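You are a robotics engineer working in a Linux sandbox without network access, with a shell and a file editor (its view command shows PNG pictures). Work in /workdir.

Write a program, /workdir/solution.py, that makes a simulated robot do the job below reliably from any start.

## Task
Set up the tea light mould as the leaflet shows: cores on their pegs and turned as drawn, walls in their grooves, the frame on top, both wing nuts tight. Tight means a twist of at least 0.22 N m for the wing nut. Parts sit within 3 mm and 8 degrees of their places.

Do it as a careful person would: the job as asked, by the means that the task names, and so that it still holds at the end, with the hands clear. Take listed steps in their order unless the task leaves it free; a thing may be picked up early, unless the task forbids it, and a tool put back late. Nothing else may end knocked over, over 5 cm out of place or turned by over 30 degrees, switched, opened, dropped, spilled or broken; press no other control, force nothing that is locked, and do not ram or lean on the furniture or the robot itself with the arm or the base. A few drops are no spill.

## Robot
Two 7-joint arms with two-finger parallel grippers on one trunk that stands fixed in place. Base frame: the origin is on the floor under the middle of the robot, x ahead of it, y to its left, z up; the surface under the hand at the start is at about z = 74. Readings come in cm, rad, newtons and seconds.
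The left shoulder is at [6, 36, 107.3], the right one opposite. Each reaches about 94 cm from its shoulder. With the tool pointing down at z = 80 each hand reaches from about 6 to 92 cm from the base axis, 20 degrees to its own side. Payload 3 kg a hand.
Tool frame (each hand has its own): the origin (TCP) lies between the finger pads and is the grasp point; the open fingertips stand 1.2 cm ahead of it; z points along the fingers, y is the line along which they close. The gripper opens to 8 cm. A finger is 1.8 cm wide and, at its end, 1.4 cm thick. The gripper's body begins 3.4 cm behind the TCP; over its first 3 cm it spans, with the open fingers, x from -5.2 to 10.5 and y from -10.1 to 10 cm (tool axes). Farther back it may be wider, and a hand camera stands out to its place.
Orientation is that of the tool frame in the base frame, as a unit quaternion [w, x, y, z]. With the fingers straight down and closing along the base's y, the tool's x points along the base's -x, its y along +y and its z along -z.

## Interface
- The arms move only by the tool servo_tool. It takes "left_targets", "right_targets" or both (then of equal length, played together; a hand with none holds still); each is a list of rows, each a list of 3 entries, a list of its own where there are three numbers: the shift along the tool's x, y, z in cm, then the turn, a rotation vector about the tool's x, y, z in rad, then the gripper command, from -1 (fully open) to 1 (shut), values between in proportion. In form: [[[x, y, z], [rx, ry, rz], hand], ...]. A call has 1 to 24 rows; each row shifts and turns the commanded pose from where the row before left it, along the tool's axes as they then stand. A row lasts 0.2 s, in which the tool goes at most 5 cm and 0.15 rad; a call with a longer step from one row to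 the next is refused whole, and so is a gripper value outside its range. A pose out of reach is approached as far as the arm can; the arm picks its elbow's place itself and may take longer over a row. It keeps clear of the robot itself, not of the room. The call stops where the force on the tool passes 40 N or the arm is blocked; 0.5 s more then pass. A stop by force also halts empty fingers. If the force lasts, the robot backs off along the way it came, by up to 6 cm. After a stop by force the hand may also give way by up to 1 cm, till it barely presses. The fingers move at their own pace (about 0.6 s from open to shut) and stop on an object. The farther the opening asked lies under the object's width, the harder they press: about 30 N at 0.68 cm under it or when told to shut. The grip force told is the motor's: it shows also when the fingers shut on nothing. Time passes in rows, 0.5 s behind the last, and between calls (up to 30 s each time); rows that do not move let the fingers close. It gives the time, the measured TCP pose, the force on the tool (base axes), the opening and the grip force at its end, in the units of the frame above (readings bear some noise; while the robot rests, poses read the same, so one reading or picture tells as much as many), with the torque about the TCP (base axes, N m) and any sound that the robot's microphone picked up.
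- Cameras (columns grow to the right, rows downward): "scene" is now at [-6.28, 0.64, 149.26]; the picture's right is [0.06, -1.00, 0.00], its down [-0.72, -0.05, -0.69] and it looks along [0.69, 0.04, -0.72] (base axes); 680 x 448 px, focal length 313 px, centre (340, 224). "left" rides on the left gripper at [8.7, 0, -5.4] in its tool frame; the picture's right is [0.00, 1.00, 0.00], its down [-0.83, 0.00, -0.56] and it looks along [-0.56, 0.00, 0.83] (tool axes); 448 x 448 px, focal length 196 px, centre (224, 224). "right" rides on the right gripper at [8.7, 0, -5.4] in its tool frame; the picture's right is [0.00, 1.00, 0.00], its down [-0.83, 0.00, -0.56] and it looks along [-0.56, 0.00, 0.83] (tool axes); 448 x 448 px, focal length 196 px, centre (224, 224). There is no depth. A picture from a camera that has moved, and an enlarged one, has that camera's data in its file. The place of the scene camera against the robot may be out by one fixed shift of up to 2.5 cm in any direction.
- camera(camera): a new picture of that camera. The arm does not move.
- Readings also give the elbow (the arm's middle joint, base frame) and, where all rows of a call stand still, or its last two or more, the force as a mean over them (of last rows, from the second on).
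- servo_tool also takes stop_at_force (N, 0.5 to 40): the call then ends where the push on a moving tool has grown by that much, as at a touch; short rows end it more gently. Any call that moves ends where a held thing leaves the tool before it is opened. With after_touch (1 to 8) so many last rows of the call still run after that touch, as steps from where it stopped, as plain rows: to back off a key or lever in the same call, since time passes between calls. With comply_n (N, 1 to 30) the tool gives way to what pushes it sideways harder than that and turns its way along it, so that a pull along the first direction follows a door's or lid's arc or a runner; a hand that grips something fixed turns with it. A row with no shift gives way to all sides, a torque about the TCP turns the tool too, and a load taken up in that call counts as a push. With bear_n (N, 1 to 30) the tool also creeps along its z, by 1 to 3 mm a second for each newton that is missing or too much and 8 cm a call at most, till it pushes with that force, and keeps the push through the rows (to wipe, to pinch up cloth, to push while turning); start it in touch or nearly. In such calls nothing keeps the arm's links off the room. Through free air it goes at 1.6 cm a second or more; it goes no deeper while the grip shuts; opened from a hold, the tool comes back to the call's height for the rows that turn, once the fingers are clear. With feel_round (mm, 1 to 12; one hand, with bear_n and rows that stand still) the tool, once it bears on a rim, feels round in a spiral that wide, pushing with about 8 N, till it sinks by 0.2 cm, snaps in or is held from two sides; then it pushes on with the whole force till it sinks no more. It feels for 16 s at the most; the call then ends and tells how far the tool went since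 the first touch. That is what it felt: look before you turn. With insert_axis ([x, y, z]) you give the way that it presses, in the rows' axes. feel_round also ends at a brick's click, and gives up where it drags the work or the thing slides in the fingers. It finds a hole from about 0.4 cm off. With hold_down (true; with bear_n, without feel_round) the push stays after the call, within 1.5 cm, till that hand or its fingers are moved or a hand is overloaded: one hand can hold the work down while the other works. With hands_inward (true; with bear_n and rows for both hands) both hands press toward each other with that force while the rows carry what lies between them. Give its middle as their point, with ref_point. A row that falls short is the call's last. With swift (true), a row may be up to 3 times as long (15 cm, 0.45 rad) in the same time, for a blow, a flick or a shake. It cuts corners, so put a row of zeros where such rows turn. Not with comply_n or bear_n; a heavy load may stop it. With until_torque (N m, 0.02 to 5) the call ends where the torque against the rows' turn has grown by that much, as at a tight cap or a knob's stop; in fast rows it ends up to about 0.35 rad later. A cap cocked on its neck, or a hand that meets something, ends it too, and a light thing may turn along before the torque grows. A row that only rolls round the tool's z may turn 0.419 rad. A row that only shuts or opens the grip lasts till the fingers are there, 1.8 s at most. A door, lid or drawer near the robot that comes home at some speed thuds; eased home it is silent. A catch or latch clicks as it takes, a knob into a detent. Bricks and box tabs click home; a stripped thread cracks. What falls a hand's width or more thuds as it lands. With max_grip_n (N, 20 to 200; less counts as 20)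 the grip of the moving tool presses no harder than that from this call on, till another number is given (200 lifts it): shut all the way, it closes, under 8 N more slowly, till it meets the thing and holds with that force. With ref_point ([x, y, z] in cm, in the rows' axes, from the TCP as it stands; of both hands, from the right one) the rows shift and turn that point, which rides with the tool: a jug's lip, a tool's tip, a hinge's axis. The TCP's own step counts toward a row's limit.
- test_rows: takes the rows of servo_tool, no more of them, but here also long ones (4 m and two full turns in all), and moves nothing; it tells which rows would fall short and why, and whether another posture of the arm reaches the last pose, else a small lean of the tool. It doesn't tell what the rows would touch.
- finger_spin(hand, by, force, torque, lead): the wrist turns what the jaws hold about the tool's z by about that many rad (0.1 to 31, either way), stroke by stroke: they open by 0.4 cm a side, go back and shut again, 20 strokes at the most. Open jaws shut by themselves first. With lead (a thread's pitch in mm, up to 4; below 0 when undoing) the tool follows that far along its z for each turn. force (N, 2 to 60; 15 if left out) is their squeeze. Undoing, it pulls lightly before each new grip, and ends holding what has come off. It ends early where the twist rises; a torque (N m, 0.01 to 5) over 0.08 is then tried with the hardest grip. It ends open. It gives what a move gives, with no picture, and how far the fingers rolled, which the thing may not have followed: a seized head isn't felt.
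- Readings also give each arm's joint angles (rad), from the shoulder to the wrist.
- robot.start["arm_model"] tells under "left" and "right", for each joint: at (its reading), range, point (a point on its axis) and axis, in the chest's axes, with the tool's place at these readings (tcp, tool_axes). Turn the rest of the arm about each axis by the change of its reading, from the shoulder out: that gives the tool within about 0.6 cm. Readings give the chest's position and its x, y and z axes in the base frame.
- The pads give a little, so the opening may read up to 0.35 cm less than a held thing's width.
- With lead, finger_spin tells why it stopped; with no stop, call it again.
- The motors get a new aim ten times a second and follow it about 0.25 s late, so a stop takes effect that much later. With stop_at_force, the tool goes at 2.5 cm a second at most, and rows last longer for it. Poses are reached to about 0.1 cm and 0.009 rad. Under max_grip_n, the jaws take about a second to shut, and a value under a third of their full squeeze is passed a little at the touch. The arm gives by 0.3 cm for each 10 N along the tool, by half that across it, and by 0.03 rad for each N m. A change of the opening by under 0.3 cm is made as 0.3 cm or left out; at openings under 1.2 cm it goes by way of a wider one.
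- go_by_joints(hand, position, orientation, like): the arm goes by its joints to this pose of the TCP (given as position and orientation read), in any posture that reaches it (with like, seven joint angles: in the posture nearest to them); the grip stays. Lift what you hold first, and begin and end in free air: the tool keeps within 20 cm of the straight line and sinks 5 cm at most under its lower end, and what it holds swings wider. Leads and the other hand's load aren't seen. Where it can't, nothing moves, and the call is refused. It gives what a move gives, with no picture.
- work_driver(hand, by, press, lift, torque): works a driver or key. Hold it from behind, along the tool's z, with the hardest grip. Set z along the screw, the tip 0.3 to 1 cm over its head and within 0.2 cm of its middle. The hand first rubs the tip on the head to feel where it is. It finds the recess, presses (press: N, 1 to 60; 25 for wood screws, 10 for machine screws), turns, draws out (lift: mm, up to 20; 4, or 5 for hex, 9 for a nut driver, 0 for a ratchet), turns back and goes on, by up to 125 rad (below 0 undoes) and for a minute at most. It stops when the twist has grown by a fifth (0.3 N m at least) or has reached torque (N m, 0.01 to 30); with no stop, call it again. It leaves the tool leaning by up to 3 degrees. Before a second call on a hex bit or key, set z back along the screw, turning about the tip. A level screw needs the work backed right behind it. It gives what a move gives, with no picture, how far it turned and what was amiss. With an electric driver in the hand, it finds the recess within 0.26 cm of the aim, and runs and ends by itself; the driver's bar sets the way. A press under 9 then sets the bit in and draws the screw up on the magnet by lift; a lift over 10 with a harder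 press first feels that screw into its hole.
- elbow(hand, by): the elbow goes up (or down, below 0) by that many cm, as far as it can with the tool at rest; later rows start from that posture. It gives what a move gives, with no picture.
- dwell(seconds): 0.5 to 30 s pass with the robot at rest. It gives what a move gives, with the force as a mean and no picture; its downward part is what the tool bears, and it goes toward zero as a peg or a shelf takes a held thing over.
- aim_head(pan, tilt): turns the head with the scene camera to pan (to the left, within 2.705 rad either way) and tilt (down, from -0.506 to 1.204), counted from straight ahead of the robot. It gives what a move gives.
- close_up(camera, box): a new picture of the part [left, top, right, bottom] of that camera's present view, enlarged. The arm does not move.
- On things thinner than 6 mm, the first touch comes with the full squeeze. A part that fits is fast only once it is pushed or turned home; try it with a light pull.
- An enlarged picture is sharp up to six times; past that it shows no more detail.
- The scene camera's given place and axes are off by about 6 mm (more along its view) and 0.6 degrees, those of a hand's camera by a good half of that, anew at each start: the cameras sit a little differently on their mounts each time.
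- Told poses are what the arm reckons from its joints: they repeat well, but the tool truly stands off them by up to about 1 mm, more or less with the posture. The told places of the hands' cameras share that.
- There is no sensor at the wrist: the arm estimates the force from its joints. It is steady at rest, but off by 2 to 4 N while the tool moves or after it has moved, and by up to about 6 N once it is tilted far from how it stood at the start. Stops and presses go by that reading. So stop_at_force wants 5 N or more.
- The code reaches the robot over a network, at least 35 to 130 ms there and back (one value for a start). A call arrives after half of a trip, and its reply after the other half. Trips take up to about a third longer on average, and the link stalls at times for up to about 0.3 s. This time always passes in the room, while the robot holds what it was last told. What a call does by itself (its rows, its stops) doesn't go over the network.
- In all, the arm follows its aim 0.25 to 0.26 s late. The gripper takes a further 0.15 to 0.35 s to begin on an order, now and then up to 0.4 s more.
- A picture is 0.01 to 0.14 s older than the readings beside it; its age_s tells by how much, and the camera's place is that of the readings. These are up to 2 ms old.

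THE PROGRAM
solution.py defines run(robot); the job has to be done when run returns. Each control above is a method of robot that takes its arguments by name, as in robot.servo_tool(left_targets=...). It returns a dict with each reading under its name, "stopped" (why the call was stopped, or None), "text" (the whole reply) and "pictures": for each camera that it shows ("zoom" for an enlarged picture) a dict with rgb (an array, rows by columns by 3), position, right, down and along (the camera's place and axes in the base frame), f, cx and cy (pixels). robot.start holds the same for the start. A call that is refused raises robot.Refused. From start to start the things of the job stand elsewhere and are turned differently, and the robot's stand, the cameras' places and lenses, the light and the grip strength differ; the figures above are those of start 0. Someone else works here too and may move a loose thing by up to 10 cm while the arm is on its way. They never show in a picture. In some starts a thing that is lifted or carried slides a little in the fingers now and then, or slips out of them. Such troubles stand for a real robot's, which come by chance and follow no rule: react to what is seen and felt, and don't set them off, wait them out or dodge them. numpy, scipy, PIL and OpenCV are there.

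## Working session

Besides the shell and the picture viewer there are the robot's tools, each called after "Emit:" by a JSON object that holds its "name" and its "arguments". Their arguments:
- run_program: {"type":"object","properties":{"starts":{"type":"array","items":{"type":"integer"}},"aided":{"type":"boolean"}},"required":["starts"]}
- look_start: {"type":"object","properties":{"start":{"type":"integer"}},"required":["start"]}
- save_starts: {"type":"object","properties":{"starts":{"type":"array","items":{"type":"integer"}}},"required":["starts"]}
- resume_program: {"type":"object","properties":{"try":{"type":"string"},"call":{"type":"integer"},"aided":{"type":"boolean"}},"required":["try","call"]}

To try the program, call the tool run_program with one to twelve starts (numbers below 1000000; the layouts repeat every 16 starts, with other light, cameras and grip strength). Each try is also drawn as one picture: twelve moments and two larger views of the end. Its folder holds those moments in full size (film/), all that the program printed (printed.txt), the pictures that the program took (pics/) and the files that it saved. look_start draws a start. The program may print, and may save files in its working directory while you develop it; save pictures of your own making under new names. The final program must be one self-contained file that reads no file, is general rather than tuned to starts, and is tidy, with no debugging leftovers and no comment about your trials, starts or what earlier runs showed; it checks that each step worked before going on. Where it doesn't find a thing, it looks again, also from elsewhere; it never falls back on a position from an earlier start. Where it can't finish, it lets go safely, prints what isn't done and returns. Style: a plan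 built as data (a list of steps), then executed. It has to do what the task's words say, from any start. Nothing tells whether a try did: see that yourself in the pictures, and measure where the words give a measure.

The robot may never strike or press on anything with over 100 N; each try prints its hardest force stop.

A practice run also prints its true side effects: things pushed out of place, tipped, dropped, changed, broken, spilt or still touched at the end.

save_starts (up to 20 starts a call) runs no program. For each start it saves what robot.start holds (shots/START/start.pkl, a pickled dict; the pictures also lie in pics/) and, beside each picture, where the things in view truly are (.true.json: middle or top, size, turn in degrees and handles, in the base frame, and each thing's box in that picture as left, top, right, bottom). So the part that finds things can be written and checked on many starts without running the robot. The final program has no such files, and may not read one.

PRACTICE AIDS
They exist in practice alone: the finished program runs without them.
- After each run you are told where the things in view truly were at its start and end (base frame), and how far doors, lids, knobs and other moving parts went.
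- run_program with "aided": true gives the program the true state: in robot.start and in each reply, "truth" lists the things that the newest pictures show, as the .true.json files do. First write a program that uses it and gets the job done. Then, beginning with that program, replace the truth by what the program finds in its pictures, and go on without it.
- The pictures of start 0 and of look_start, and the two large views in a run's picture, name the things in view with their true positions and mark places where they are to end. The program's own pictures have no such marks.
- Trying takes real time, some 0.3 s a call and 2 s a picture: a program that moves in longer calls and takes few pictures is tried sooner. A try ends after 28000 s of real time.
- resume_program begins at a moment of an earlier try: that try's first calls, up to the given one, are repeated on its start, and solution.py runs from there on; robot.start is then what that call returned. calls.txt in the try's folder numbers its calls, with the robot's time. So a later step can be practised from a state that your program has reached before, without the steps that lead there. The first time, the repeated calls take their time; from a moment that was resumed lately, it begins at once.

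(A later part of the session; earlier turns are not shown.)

```bash
cd /workdir && grep -v "inspect\|_tr_mould" runs/026_start4/log.txt | cut -c1-300 | head -70
```

```text
   6 STEP first wing nut on its stud 446
  13     o002_loc_wing e0.84 c0.44 [68.13 39.14 75.72] moved [ 0.07  0.35 -0.11] up [-0.  0.  1.] off level 0.12
  14   move wing nut left cost 0.3 w3.72 tilt 0>0 home grasp [0. 0. 2.]
  17     o003_tr_wing e0.86 c0.45 [-0.06  0.02 -0.  ] [ 0.   0.  -0.1]
  20   gap 3.69 31.3 [0.4, 1.7, 0.4]
  23     o004_tr_wing e0.89 c0.62 [ 0.07 -0.04  0.02] [ 1.5 -0.5 -0.2]
  23   move wing nut left cost 0.2 w3.69 tilt 0>1 home grasp [-0.07  0.05  1.98]
  36     o005_tr_wing e0.87 c0.63 [ 0.07 -0.04 -0.04] [ 0.2  0.3 -0. ]
  39     o007_tr_wing e0.88 c0.65 [ 0.02 -0.01 -0.02] [ 0.1 -0.1  0.2]
  47 insert 0 0 left -0.26 [0.0, 1.4, 3.1]
  48     o009_tr_wing e0.89 c0.68 [-0.01 -0.    0.06] [-0.9  1.7  0. ]
  48 held [('clamp', [60.2, 8.5, 80.9], -88.0, 0, 80.4), ('wing ', [59.8, 20.5, 83.0], 122.0, 0, 82.0), ('wing ', [63.3, -14.5, 75.5], 4.0, 90, 74.8)] [59.78 20.45 81.91] [0.   0.04 1.  ] tool [59.72 20.44 83.88] stud [59.75 20.41 82.8 ]
  88 spin [59.62 20.38 83.72] None {'time': 898.1, 'fingers rolled': 6.283, 'strokes': 3} [0.2, -0.2, -0.2] [('mould', [60.2, 8.6, 78.8], -87.0, 0, 74.8), ('clamp', [60.1, 8.5, 80.9], -87.0, 0, 80.4), ('wing ', [59.6, 20.4, 82.9], 123.0, 0, 81.9)]
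 132 spin [59.53 20.41 83.71] None {'time': 929.4, 'fingers rolled': 6.283, 'strokes': 4} [0.1, 1.6, 0.6] [('mould', [60.2, 8.6, 78.8], -87.0, 0, 74.8), ('clamp', [60.1, 8.5, 80.9], -87.0, 0, 80.4), ('wing ', [59.6, 20.4, 82.8], 124.0, 0, 81.8)]
 183 spin [59.52 20.43 83.52] None {'time': 961.1, 'fingers rolled': 6.283, 'strokes': 4} [1.2, -0.6, -1.3] [('mould', [60.2, 8.6, 78.8], -87.0, 0, 74.8), ('clamp', [60.1, 8.5, 80.9], -87.0, 0, 80.4), ('wing ', [59.6, 20.5, 82.7], 124.0, 0, 81.7)]
 235 spin [59.51 20.42 83.4 ] None {'time': 992.7, 'fingers rolled': 6.283, 'strokes': 4} [1.2, 0.5, -0.9] [('mould', [60.1, 8.6, 78.8], -87.0, 0, 74.8), ('clamp', [60.1, 8.5, 80.9], -87.0, 0, 80.4), ('wing ', [59.6, 20.5, 82.6], 125.0, 0, 81.6)]
 285 spin [59.49 20.44 83.38] None {'time': 1024.6, 'fingers rolled': 6.283, 'strokes': 4} [-0.3, 0.5, 0.1] [('mould', [60.1, 8.6, 78.8], -87.0, 0, 74.8), ('clamp', [60.1, 8.5, 80.9], -87.0, 0, 80.4), ('wing ', [59.6, 20.5, 82.5], 125.0, 0, 81.5)]
 333 spin [59.46 20.46 83.21] None {'time': 1057.0, 'fingers rolled': 6.283, 'strokes': 4} [0.6, 0.4, 0.3] [('mould', [60.1, 8.6, 78.8], -87.0, 0, 74.8), ('clamp', [60.1, 8.5, 80.9], -87.0, 0, 80.4), ('wing ', [59.6, 20.5, 82.4], 127.0, 0, 81.4)]
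 401   STOP finger_spin the grip shut on nothing [59.5  20.51 82.82] [-0.25  0.48  0.51  2.19 -0.43  0.53 -1.65] [27.49, 37.39, 131.91] [-0.2, 0.2, 0.7]
 403 spin [59.5  20.51 82.82] the grip shut on nothing {'time': 1102.2, 'fingers rolled': 4.451, 'strokes': 5} [-0.2, 0.2, 0.7] [('mould', [60.1, 8.6, 78.8], -87.0, 0, 74.8), ('clamp', [60.1, 8.6, 81.7], -87.0, 4, 80.2), ('wing ', [59.6, 20.5, 82.4], -98.0, 0, 81.3)]
 403  [[1.0, 0.0, 0.0], [0.0, 1.0, 0.0], [0.0, 0.0, 1.0]] | head pan, tilt: [0.002, 0.859] | fingers rolled: 4.451 | strokes: 5 | stopped: the grip shut on nothing
 406 STEP second wing nut on its stud 494
 419     o017_loc_wing e0.63 c0.63 [ 63.45 -14.5   75.55] moved [0.13 0.09 0.03] up [-0.  1. -0.] off level 0.01
 421   move wing nut right cost 14.1 w3.68 tilt 29>46 [ 64.21 -18.12  75.  ] grasp [-0.    0.84  1.77]
 425     o018_tr_wing e0.82 c0.46 [ 0.03 -0.21 -0.01] [-0.   0.  -0.1]
 429   gap 3.65 31.9 [0.1, 0.3, 1.8]
 432     o019_tr_wing e0.64 c0.79 [0.06 0.06 0.15] [-6.8 -0.7  0. ]
 432   move wing nut right cost 7.3 w3.65 tilt 29>46 [ 64.21 -18.24  74.91] grasp [-0.06  0.59  1.9 ]
 437     o020_tr_wing e0.64 c0.70 [ 0.05  0.04 -0.15] [-0.9  0.1 -0.4]
 444 STEP second wing nut on its stud 517
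 451     o021_loc_wing e0.79 c0.51 [ 64.2  -18.14  75.81] moved [-0.02  0.25 -0.02] up [ 0. -0.  1.] off level 0.02
 452   move wing nut right cost 0.1 w3.72 tilt 0>0 home grasp [0.  0.  1.7]
 454     o022_tr_wing e0.83 c0.45 [ 0.03 -0.01 -0.  ] [ 0.  -0.  -0.1]
 458   gap 3.69 31.7 [1.1, 1.2, 1.8]
 461     o023_tr_wing e0.89 c0.48 [ 0.12  0.11 -0.07] [-1.9  0.4  0. ]
 461   move wing nut right cost 0.2 w3.69 tilt 0>2 home grasp [-0.1  -0.15  1.77]
 466     o024_tr_wing e0.90 c0.55 [-0.    0.07  0.01] [-0.1  0.4  0.1]
 469     o026_tr_wing e0.90 c0.55 [ 0.01 -0.   -0.01] [ 0.  -0.1  0.2]
 479 insert 0 0 left 0.44 [-0.5, -1.4, 5.2]
 522 feel [ 0.12 -0.48  0.1 ] [1.8, 3.4, 5.8] 1197.7
 522     o028_tr_wing e0.89 c0.51 [-0.11 -0.05  0.12] [-1.8  1.4  0.5]
 522 held [('clamp', [59.9, 9.6, 81.3], -89.0, 3, 80.2), ('wing ', [59.7, 21.5, 82.4], -99.0, 0, 81.3), ('wing ', [60.2, -3.9, 83.5], -53.0, 1, 82.4)] [60.44 -3.91 82.32] [ 0.01 -0.03  1.  ] tool [60.38 -3.91 83.96] stud [59.4  20.51 82.81]
 574   STOP finger_spin the grip shut on nothing [59.65 -3.94 83.54] [ 0.4   0.56  0.14  1.95 -0.13  0.61 -0.55] [27.31, -25.72, 129.8] [0.5, -1.1, 1.1]
 576 spin [59.65 -3.94 83.54] the grip shut on nothing {'time': 1228.5, 'fingers rolled': 2.513, 'strokes': 3} [0.5, -1.1, 1.1] [('mould', [60.6, 10.1, 78.8], -86.0, 0, 74.8), ('clamp', [60.5, 10.2, 81.6], -86.0, 4, 80.2), ('wing ', [59.7, 22.0, 82.4], -95.0, 0, 81.3)]
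 576  [[1.0, 0.0, 0.0], [0.0, 1.0, 0.0], [0.0, 0.0, 1.0]] | head pan, tilt: [0.002, 0.859] | fingers rolled: 2.513 | strokes: 3 | stopped: the grip shut on nothing
 577 END cp 546
```

```bash
cd /workdir && ls && wc -l src/*.py && cat src/a_geometry.py src/b_parts.py
```

```text
_sol.py
build.py
corr3.pkl
d1.py
d2.py
d3.py
d4.py
dev.py
dev_cp.py
dev_ik.py
dev_nut.py
dev_run.py
dims.py
dv.py
lib0.py
mkcp.py
mont.py
off.py
pics
runs
shots
solution.py
src
start0
sub.py
survey
t1.py
t_dims.py
t_dims2.py
t_g.py
t_ik.py
t_loc.py
t_plan.py
t_survey.py
tab.py
vt.py
  218 src/a_geometry.py
  247 src/b_parts.py
  356 src/c_vision.py
  185 src/d_world.py
  219 src/e_arm.py
  331 src/f_planner.py
  379 src/g_job.py
   55 src/y_plan.py
 1990 total
import contextlib
import itertools

import cv2
import numpy as np
from scipy.spatial import ConvexHull, cKDTree
from scipy.spatial.transform import Rotation

# ---------------------------------------------------------------- poses (cm, rad)

X, Y, Z = np.eye(3)
CHANCE = np.random.default_rng(1)


def unit(v):
    v = np.asarray(v, float)
    return v / np.maximum(np.linalg.norm(v, axis=-1, keepdims=True), 1e-12)


def turn(vector):
    return Rotation.from_rotvec(vector).as_matrix()


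def turn_vector(R):
    return Rotation.from_matrix(R).as_rotvec()


def pose(p=(0, 0, 0), R=np.eye(3)):
    """A 4 x 4 pose, or a stack of them."""
    T = np.zeros(np.broadcast_shapes(np.shape(p)[:-1], np.shape(R)[:-2]) + (4, 4))
    T[..., :3, :3], T[..., :3, 3], T[..., 3, 3] = R, p, 1
    return T


def inverse(T):
    R = np.swapaxes(T[..., :3, :3], -1, -2)
    return pose(-(R @ T[..., :3, 3:])[..., 0], R)


def apply(T, points):
    moved = np.atleast_2d(points) @ np.swapaxes(T[..., :3, :3], -1, -2) + T[..., None, :3, 3]
    return moved if np.ndim(points) > 1 else moved[..., 0, :]


def shifted(T, by):
    return pose(T[..., :3, 3] + by, T[..., :3, :3])


def backed(T, by):
    """T drawn back along its own z."""
    return shifted(T, -by * T[..., :3, 2])


def nudged(T, step):
    """T shifted by step[:3] and turned about its own origin by step[3:], in the outer axes."""
    return pose(T[:3, 3] + step[:3], turn(step[3:]) @ T[:3, :3])


def difference(A, B):
    """The step that nudges B into A."""
    return np.r_[A[:3, 3] - B[:3, 3], turn_vector(A[:3, :3] @ B[:3, :3].T)]


def apart(A, B):
    """Distance and angle between two poses."""
    step = difference(A, B)
    return np.linalg.norm(step[:3]), np.linalg.norm(step[3:])


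def between(A, B, step, angle):
    """Poses on the straight way from A to B, without A, at most a step and an angle apart."""
    way = difference(B, A)
    count = int(max(1, np.ceil(np.linalg.norm(way[:3]) / step), np.ceil(np.linalg.norm(way[3:]) / angle)))
    return [nudged(A, way * k / count) for k in range(1, count + 1)]


def swing(a, b):
    """The least turn that takes direction a into direction b."""
    return Rotation.align_vectors([b], [a])[0].as_matrix()


def distinct(rotations, symmetries, angle):
    """Indices of those rotations that differ by the angle from all before, up to the symmetries."""
    keep, left = [], np.ones(len(rotations), bool)
    for i, R in enumerate(rotations):
        if left[i]:
            keep.append(i)
            trace = np.einsum("nij,sij->ns", rotations, R @ symmetries).max(1)
            left &= trace < 1 + 2 * np.cos(angle)
    return keep


# ---------------------------------------------------------------- solids


def box(x0, x1, y0, y1, z0, z1):
    return np.array(list(itertools.product((x0, x1), (y0, y1), (z0, z1))), float)


def prism(outline, *heights):
    return np.array([(x, y, z) for x, y in outline for z in heights], float)


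def circle(radius, count=16, x=0.0, y=0.0):
    a = np.arange(count) * 2 * np.pi / count
    return np.c_[x + radius * np.cos(a), y + radius * np.sin(a)]


def rounded(x0, x1, y0, y1, r):
    centres = itertools.product((x0 + r, x1 - r), (y0 + r, y1 - r))
    return np.vstack([circle(r, 12, x, y) for x, y in centres])


def mirrored(pieces, *axes):
    for axis in axes:
        pieces = pieces + [p * (1 - 2 * axis) for p in pieces]
    return pieces


def spaced(a, b, step):
    count = max(1, int(round(np.linalg.norm(b - a) / step)))
    return a + np.outer((np.arange(count) + 0.5) / count, b - a)


def thinned(points, cell):
    """One point out of each cell of a grid, the first that lies in it."""
    return points[np.unique(np.floor(points / cell), axis=0, return_index=True)[1]]


class Solid:
    """A union of convex pieces, with points along the edges that a camera can see.

    marks are closed outlines drawn on a face, given as (corners, the face's normal).
    """

    def __init__(self, pieces, marks=(), bevel=0.0, step=0.25):
        hulls = [ConvexHull(piece) for piece in pieces]
        self.pieces = [h.points[h.vertices] for h in hulls]
        self.planes = [np.unique(h.equations.round(6), axis=0) for h in hulls]
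        self.corners = np.vstack(self.pieces)
        self.low, self.high = self.corners.min(0), self.corners.max(0)
        self.middle = (self.low + self.high) / 2
        self.radius = np.linalg.norm(self.corners - self.middle, axis=1).max()
        rows = []
        for h in hulls:
            for i, neighbours in enumerate(h.neighbors):
                for j in neighbours[neighbours > i]:
                    n1, n2 = h.equations[i, :3], h.equations[j, :3]
                    if n1 @ n2 < 0.9999:
                        a, b = h.points[np.intersect1d(h.simplices[i], h.simplices[j])]
                        cut = bevel * (max(abs(n1[2]), abs(n2[2])) > 0.99)
                        rows += [np.r_[p, unit(b - a), n1, n2, cut] for p in spaced(a, b, step)]
        rows = np.array(rows)
        out = np.ones(len(rows), bool)
        for n in (rows[:, 6:9], rows[:, 9:12]):
            out &= self.distance(rows[:, :3] + 0.02 * n) > 0.005
        rows = list(rows[out])
        for corners, n in marks:
            for a, b in zip(corners, np.roll(corners, 1, axis=0)):
                rows += [np.r_[p, unit(b - a), n, n, -1] for p in spaced(a, b, step)]
        rows = np.array(rows)
        self.p, self.t, self.n1, self.n2 = np.split(rows[:, :12], 4, axis=1)
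        self.bevel = np.maximum(rows[:, 12], 0)
        self.marked = rows[:, 12] < 0
        self.sharp = (np.sum(self.n1 * self.n2, axis=1) < 0.5) | self.marked
        faces = [spaced(p, c, 4 * step) for h in hulls for a, b, c in h.points[h.simplices]
                 for p in spaced(a, b, 4 * step)]
        skin = np.vstack([thinned(np.vstack([self.corners, self.p]), 1.5 * step),
                          thinned(np.vstack(faces), 4 * step)])
        self.skin = skin[self.distance(skin) > -0.01]

    def distance(self, points):
        """A lower bound of the distance from the solid, below zero inside."""
        return np.min([(points @ q[:, :3].T + q[:, 3]).max(-1) for q in self.planes], axis=0)

    def room(self, poses, points, most=3.0):
        """How far the solid stays from the points at each of the poses, up to a limit."""
        room = np.full(len(poses), most)
        if len(poses):
            middles = apply(poses, self.middle)
            low, high = middles.min(0) - self.radius - most, middles.max(0) + self.radius + most
            points = points[np.all((points > low) & (points < high), axis=1)].astype(np.float32)
        for first in range(0, len(poses), 100):
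            local = apply(inverse(poses[first:first + 100]).astype(np.float32), points)
            near = np.ones(local.shape[:2], bool)
            for k in range(3):
                near &= (local[..., k] > self.low[k] - most) & (local[..., k] < self.high[k] + most)
            np.minimum.at(room, first + np.nonzero(near)[0], self.distance(local[near]))
        return room

    def hides(self, eye, points, grow=0.0):
        """Which of the points lie behind the solid, seen from the eye."""
        hidden = np.zeros(len(points), bool)
        for q in self.planes:
            start = q[:, :3] @ eye + q[:, 3] - grow
            rate = (points - eye) @ q[:, :3].T
            cut = -start / np.where(np.abs(rate) < 1e-9, 1e-9, rate)
            enter = np.where(rate <= -1e-9, cut, 0).max(1)
            leave = np.where(rate > -1e-9, cut, 1).min(1)
            hidden |= np.maximum(enter, 0) < np.minimum(leave, 1)
        return hidden

    def edges(self, eye):
        """The edges in sight: points, outward normals, and which are outline and which marks."""
        sight = unit(eye - self.p)
        a, b = np.sum(self.n1 * sight, axis=1), np.sum(self.n2 * sight, axis=1)
        outline = (a > 0) != (b > 0)
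        keep = outline | (self.sharp & (np.minimum(a, b) > 0.1))
        keep &= np.abs(np.sum(self.t * sight, axis=1)) < 0.97
        keep[keep] = ~self.hides(eye, self.p[keep], -0.01)
        p, t, n1, n2, cut = (v[keep] for v in (self.p, self.t, self.n1, self.n2, self.bevel))
        outline = outline[keep]
        m = unit(np.cross(t, sight[keep]))
        m *= np.where(np.sum(m * (n1 + n2), axis=1) < 0, -1, 1)[:, None]
        least = np.minimum(np.sum(m * n1, axis=1), np.sum(m * n2, axis=1))
        p = p - cut[:, None] * np.where(outline[:, None], m * least[:, None], (n1 + n2) / 2)
        return p, m, outline, self.marked[keep]

# ---------------------------------------------------------------- the hand (tool axes)

FINGER = Solid([
    box(-0.9, 0.9, 0, 1.42, -0.7, 1.2),
    np.vstack([box(-0.9, 0.9, 0, 1.42, -0.8, -0.7), box(-1.05, 1.05, 1.0, 2.5, -2.6, -2.5)]),
    box(-1.05, 1.05, 1.0, 2.5, -3.6, -2.5),
], step=0.3)
PALM = Solid([
    box(-2, 2, -10.1, 10.1, -10.7, -3.45),
    box(-5.25, -2, -1.3, 1.3, -8.3, -4.55),
    np.array([(x, y, z) for x, z in ((10.7, -7), (9.2, -5.05), (7, -6.55), (8.95, -8.35))
              for y in (-1.3, 1.3)]),
    box(2, 9, -0.8, 0.8, -10, -7.3),
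    prism(circle(4.6, 8), -16, -10),
    prism(circle(3, 8, 4.3, 4.3), -14.6, -10.5),
], step=0.8)
PAD_SIDE, PAD_BACK, PAD_TIP = 0.9, -0.7, 1.05
FULL_GAP = 8.0
DOWN = turn(np.pi * Y)


def finger_poses(tool, gap):
    half = np.multiply.outer(np.asarray(gap) / 2, Y)
    return [tool @ pose(half), tool @ pose(-half, turn(np.pi * Z))]


# ---------------------------------------------------------------- the parts

TABLE_TOP, BOARD_TOP = 74.0, 74.8
BASE_TOP, FRAME_TOP, STUD_TOP, STUD_X = 1.6, 6.6, 8.0, 11.95
PITCH = 0.1


def grasps(axis, centre, width, patch, depths, slides=(0,), cost=0.0):
    """(tool pose, width, cost) for each way to close along the axis on two opposite patches.

    patch holds their half sizes, along the part's z and across it.
    """
    axis, centre = np.asarray(axis, float), np.asarray(centre, float)
    up = Z if abs(axis[2]) < 0.5 else Y
    across = np.cross(axis, up)
    spots = np.array([centre + a * patch[0] * up + b * patch[1] * across
                      for a in np.linspace(-1, 1, 21) for b in np.linspace(-1, 1, 21)])
    found = []
    for angle in np.radians(np.arange(0, 360, 15)):
        back = np.cos(angle) * up + np.sin(angle) * across
        rim = min(patch[0] / (abs(np.cos(angle)) + 1e-6), patch[1] / (abs(np.sin(angle)) + 1e-6))
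        R = np.c_[np.cross(back, axis), axis, -back]
        for depth, slide in itertools.product(depths, sorted({*slides, *np.negative(slides)})):
            tool = pose(centre + (rim - depth) * back + slide * R[:, 0], R)
            x, _, z = apply(inverse(tool), spots).T
            hold = np.minimum(PAD_SIDE - np.abs(x), np.minimum(PAD_TIP - z, z - PAD_BACK)).max()
            if hold > 0.3:
                price = cost + 3 * (0.9 - hold) + 0.4 * (max(depths) - depth) + 0.3 * abs(slide)
                found += [(tool, width, price), (tool @ pose(R=turn(np.pi * Z)), width, price)]
    return found


class Kind:
    """A sort of thing: its shape and colour, how it may lie and how it may be held.

    alike are the turns about its pivot that leave its outline as it is, and fits those of them
    that also leave it fit for its place. plain is its shape without what is sunk or slender.
    """

    def __init__(self, name, colour, solid, holds=(), alike=(), fits=(), pivot=None, plain=None,
                 movable=True, shiny=False):
        self.name, self.colour, self.solid, self.shiny = name, colour, solid, shiny
        self.plain = solid if plain is None else Solid([plain])
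        self.pivot = solid.middle if pivot is None else np.asarray(pivot, float)
        self.alike, self.fits = self.group(alike), self.group(fits)
        self.variants = self.alike[distinct(self.alike[:, :3, :3], self.fits[:, :3, :3], 0.1)]
        self.rests = self.stable_rests() if movable else [np.eye(3)]
        if holds:
            tools, widths, costs = (np.array(v) for v in zip(*holds))
            free = PALM.room(tools, solid.skin, 0.5) > 0.3
            for T in finger_poses(tools, widths + 0.5):
                free &= FINGER.room(T, solid.skin, 0.5) > 0
            self.grasps, self.widths, self.costs = tools[free], widths[free], costs[free]
            turns = np.vstack([R @ self.alike[:, :3, :3] for R in self.rests])
            turns = turns[np.unique(turns[:, 2].round(2), axis=0, return_index=True)[1]]
            self.set_downs = sorted(turns, key=self.upset)

    def upset(self, R):
        """The angle by which a turn leaves it off upright."""
        return np.arccos(np.clip((R @ self.fits[:, :3, :3])[:, 2, 2].max(), -1, 1))

    def group(self, generators):
        members = np.eye(3)[None]
        for vector in generators:
            count = round(2 * np.pi / np.linalg.norm(vector))
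            members = np.concatenate([turn(k * vector) @ members for k in range(count)])
        return pose(self.pivot, members) @ pose(-self.pivot)

    def stable_rests(self):
        """The turns with which it stays lying on a level top, upright first."""
        solid = self.solid
        inner = np.random.default_rng(0).uniform(solid.low, solid.high, (20000, 3))
        weight = inner[solid.distance(inner) < 0].mean(0)
        faces = np.unique(ConvexHull(solid.corners).equations.round(4), axis=0)
        depth = -(faces[:, :3] @ weight + faces[:, 3])
        ups = []
        for i in np.argsort(faces[:, 2]):
            leans = unit(faces[i, :3] + 0.08 * np.pad(circle(1, 8), ((0, 0), (0, 1)))
                         @ swing(Z, faces[i, :3]).T)
            under = np.argmax(leans @ faces[:, :3].T / depth, axis=1)
            new = all((self.alike[:, :3, :3] @ up @ -faces[i, :3]).max() < 0.99 for up in ups)
            if new and np.all(faces[under, :3] @ faces[i, :3] > 0.999):
                ups.append(-unit(faces[i, :3]))
        return [swing(up, Z) for up in ups]

    def lying(self, rotations, x, y, floor):
        """Poses with these turns, the pivot over x, y and the lowest point on the floor."""
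        poses = pose(R=rotations) @ pose(-self.pivot)
        lift = floor - apply(poses, self.solid.corners)[..., 2].min(-1)
        return shifted(poses, np.stack(np.broadcast_arrays(x, y, lift), -1))


def base_kind():
    plate = rounded(-13.5, 13.5, -5.38, 5.38, 0.55)
    end = np.vstack([plate[plate[:, 0] > 0], [(10.58, 5.38), (10.58, -5.38)]])
    stud = np.vstack([prism(circle(0.3, 16, STUD_X), 1.4, STUD_TOP - 0.18),
                      prism(circle(0.21, 16, STUD_X), STUD_TOP)])
    peg = np.vstack([box(-0.4, 0.4, -0.4, 0.4, 1.4, 2.4), box(-0.35, 0.35, -0.35, 0.35, 1.5, 2.6)])
    pieces = [prism(plate, 0, 1.1), box(-12.5, 12.5, -2.44, 2.44, 0.9, BASE_TOP)]
    pieces += mirrored([box(-12.5, 12.5, 3.765, 5.38, 0.1, BASE_TOP)], Y)
    pieces += mirrored([prism(end, 0.1, BASE_TOP), stud], X) + [peg + x * X for x in (-6, 0, 6)]
    stripe = prism([(-4.5, -4.3), (4.5, -4.3), (4.5, -5.1), (-4.5, -5.1)], BASE_TOP)
    solid = Solid(pieces, [(stripe, Z)], bevel=0.05)
    return Kind("mould base", "grey", solid, alike=[np.pi * Z], plain=prism(plate, 0, BASE_TOP),
                movable=False)


def core_kind(name, colour, pieces, bites, alike, fits):
    """bites are (direction in degrees, cost) of the lines along which the jaws may close."""
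    socket = prism([(-0.44, -0.44), (0.44, -0.44), (0.44, 0.44), (-0.44, 0.44)], 0)
    solid = Solid([prism(p, 0, 2.7) for p in pieces], [(socket, -Z)], bevel=0.06, step=0.15)
    holds = []
    for degrees, cost in bites:
        R = turn(np.radians(degrees) * Z)
        along, across, _ = (solid.corners @ R).T
        ends = [across[along > along.max() - 0.03], across[along < along.min() + 0.03]]
        middle = (max(e.min() for e in ends) + min(e.max() for e in ends)) / 2
        centre = R @ [(along.max() + along.min()) / 2, middle, 1.35]
        patch = (1.35, max(0.05, min(np.ptp(e) for e in ends) / 2))
        holds += grasps(R[:, 0], centre, np.ptp(along), patch, (-0.45, 0, 0.6, 1.1), (0, 0.4), cost)
    return Kind(name, colour, solid, holds, alike + [np.pi * Y], fits, pivot=(0, 0, 1.35))


def star_kind():
    ray = np.array([(0.07, 1.726), (0.595, 0.82), (0.3, -0.3)])
    ray = np.vstack(mirrored([ray], X[:2]))
    pieces = [ray @ turn(0.4 * np.pi * k * Z)[:2, :2] for k in range(5)]
    bites = [(90 + 72 * k, 0) for k in range(5)] + [(72 * k, 2.5) for k in range(5)]
    return core_kind("star core", "yellow", pieces, bites, [0.4 * np.pi * Z], [])


def heart_kind():
    lobe = np.array([(0.03, -1.58), (0.69, -1.08), (1.18, -0.56), (1.5, -0.06), (1.62, 0.29),
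                     (1.66, 0.5), (1.62, 0.96), (1.56, 1.11), (1.3, 1.43), (0.93, 1.58),
                     (0.71, 1.58), (0.52, 1.52), (0.19, 1.3), (-0.01, 1.06), (-0.03, -1.58)])
    bites = [(0, 0), (90, 0.5), (45, 2.5), (135, 2.5)]
    return core_kind("heart core", "pink", mirrored([lobe], X[:2]), bites, [], [])


def hexagon_kind():
    bites = [(30 + 60 * k, 0) for k in range(3)] + [(60 * k, 2.5) for k in range(3)]
    return core_kind("hexagon core", "green", [circle(1.69, 6)], bites, [np.pi / 3 * Z], [np.pi * Z])


def wall_kind():
    cuts = [-10.5] + [x + side for x in (-9, -3, 3, 9) for side in (-0.55, 0.55)] + [10.5]
    pieces = [box(-10.5, 10.5, -0.6, 0.2, 0, 4.5)]
    pieces += [box(a, b, -0.6, 0.6, 0, 4.5) for a, b in zip(cuts[::2], cuts[1::2])]
    holds = grasps(Y, (0, 0, 2.25), 1.2, (2.25, 2), (-0.3, 0.05, 0.8), (0, 1.2))
    holds += grasps(Z, (0, 0, 2.25), 4.5, (0.6, 2), (-0.2, 0.3), cost=1)
    for x in (-6, 6):
        holds += grasps(Y, (x, 0, 2.25), 1.2, (2.25, 2), (-0.3, 0.05, 0.8), cost=3)
        holds += grasps(Z, (x, 0, 2.25), 4.5, (0.6, 2), (-0.2, 0.3), cost=3)
    return Kind("grooved wall", "grey", Solid(pieces, bevel=0.05), holds, [np.pi * Z, np.pi * Y],
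                [np.pi * Y], plain=np.vstack(pieces))


def cross_kind():
    solid = Solid([box(-0.5, 0.5, -2.85, 2.85, 0, 4)], bevel=0.06, step=0.15)
    holds = grasps(X, (0, 0, 2), 1.0, (2, 2.85), (-0.45, -0.15, 0.6), (0, 0.8, 1.4))
    for z in (0.7, 2, 3.3):
        holds += grasps(Y, (0, 0, z), 5.7, (0.7, 0.5), (-0.6, -0.3, 0.1, 0.6), (0, 0.5), cost=1.5)
    for y in (-2, 0, 2):
        holds += grasps(Z, (0, y, 2), 4.0, (0.8, 0.5), (-0.6, -0.3, 0.1), (0, 0.5), cost=2)
    flips = [np.pi * Z, np.pi * X]
    return Kind("cross wall", "blue", solid, holds, flips, flips)


def frame_kind():
    end = rounded(0, 10.5, -3.68, 3.68, 0.3)
    end = np.vstack([end[end[:, 0] > 1], [(8.52, 3.68), (8.52, -3.68)]])
    pieces = mirrored([box(-10, 10, 2.51, 3.68, 0, 1)], Y)
    pieces += mirrored([prism(end, 0, 1), prism(rounded(8.7, 13.2, -1.65, 1.65, 0.3), 0, 1)], X)
    holes = [(prism(circle(0.43, 12, x), z), n) for x in (-STUD_X, STUD_X) for z, n in ((0, -Z), (1, Z))]
    holds = []
    for x, side in itertools.product((0, -3, 3, -6, 6), (0, -1, 1)):
        width, cost = (1.2, 1.0) if side else (7.4, 0.0)
        holds += grasps(Y, (x, 3.1 * side, 0.5), width, (0.5, 1), (-0.3,), cost=cost + 0.4 * abs(x))
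    flips = [np.pi * Z, np.pi * X]
    return Kind("clamp frame", "grey", Solid(pieces, holes, bevel=0.05), holds, flips, flips)


def nut_kind():
    wing = [(0.7, 0.22), (1.2, 0.4), (1.89, 1.29), (1.83, 1.88), (1.4, 2.05), (0.92, 1.78), (0.58, 1)]
    wing = np.array([(x, y, z) for x, z in wing for y in (-0.18, 0.18)])
    hub = prism(circle(0.755, 24), 0, 1) @ turn(np.pi / 24 * Z)
    bore = [(prism(circle(0.34, 16), z), n) for z, n in ((0, -Z), (1, Z))]
    solid = Solid([hub] + mirrored([wing], X), bore, bevel=0.04, step=0.1)
    holds = grasps(X, (0, 0, 1.55), 3.72, (0.25, 0.18), (-0.45, -0.2, 0.1), (0, 0.4))
    holds += grasps(Z, (0, 0, 0.88), 1.76, (0.45, 0.3), (-0.3, -0.1, 0.1), cost=6)
    for x in (-1.5, 1.5):
        holds += grasps(Y, (x, 0, 1.5), 0.36, (0.4, 0.3), (-0.5, -0.2), (0, 0.4), cost=7)
    kind = Kind("wing nut", "grey", solid, holds, [np.pi * Z], [np.pi * Z], shiny=True)
    kind.set_downs = kind.set_downs[:1]
    return kind


def tip_pinches(at):
    """Grasps on the wing tips of a lying nut, with the fingers just off its floor."""
    tips = np.array([apply(at, box(x, x, -0.18, 0.18, 1.3, 1.75)) for x in (-1.86, 1.86)])
    floor, axis = apply(at, NUT.solid.corners)[:, 2].min(), unit(at[:3, 0] * (1, 1, 0))
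    found = []
    for side, pitch in itertools.product((axis, -axis), np.arange(-0.8, 0.85, 0.1)):
        R = turn(pitch * side) @ np.c_[np.cross(Z, side), side, -Z]
        height = floor + 0.1 - (FINGER.pieces[0] @ R[2]).min()
        spots = np.r_[tips.mean((0, 1))[:2], height] + np.outer(np.linspace(-1, 1, 41), np.cross(Z, side))
        x, _, z = np.moveaxis((tips - spots[:, None, None]) @ R, -1, 0)
        inside = np.minimum(PAD_SIDE - np.abs(x), FINGER.high[2] - z)
        hold = inside.max(-1).min(-1) + 0.2 * inside.mean((1, 2))
        if hold.max() > 0.12 and abs(at[2, 0]) < 0.35:
            found.append((inverse(at) @ pose(spots[hold.argmax()], R), 3.68, 3 * (0.9 - hold.max())))
    return found


BASE, WALL, CROSS, FRAME, NUT = base_kind(), wall_kind(), cross_kind(), frame_kind(), nut_kind()
STAR, HEART, HEXAGON = star_kind(), heart_kind(), hexagon_kind()
BOARD = Kind("work board", "purple", Solid([box(-41, 41, -17, 17, 0, 0.8)], step=1.0),
             alike=[np.pi * Z], fits=[np.pi * Z], movable=False)
LEAFLET = Kind("leaflet", "grey", Solid([np.vstack([box(-21, 21, -9.65, 9.65, 0, 0.01),
                                                    box(-21, 21, -0.1, 0.1, 26.4, 26.5)])], step=0.6),
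               alike=[np.pi * Z], fits=[np.pi * Z], movable=False)
```

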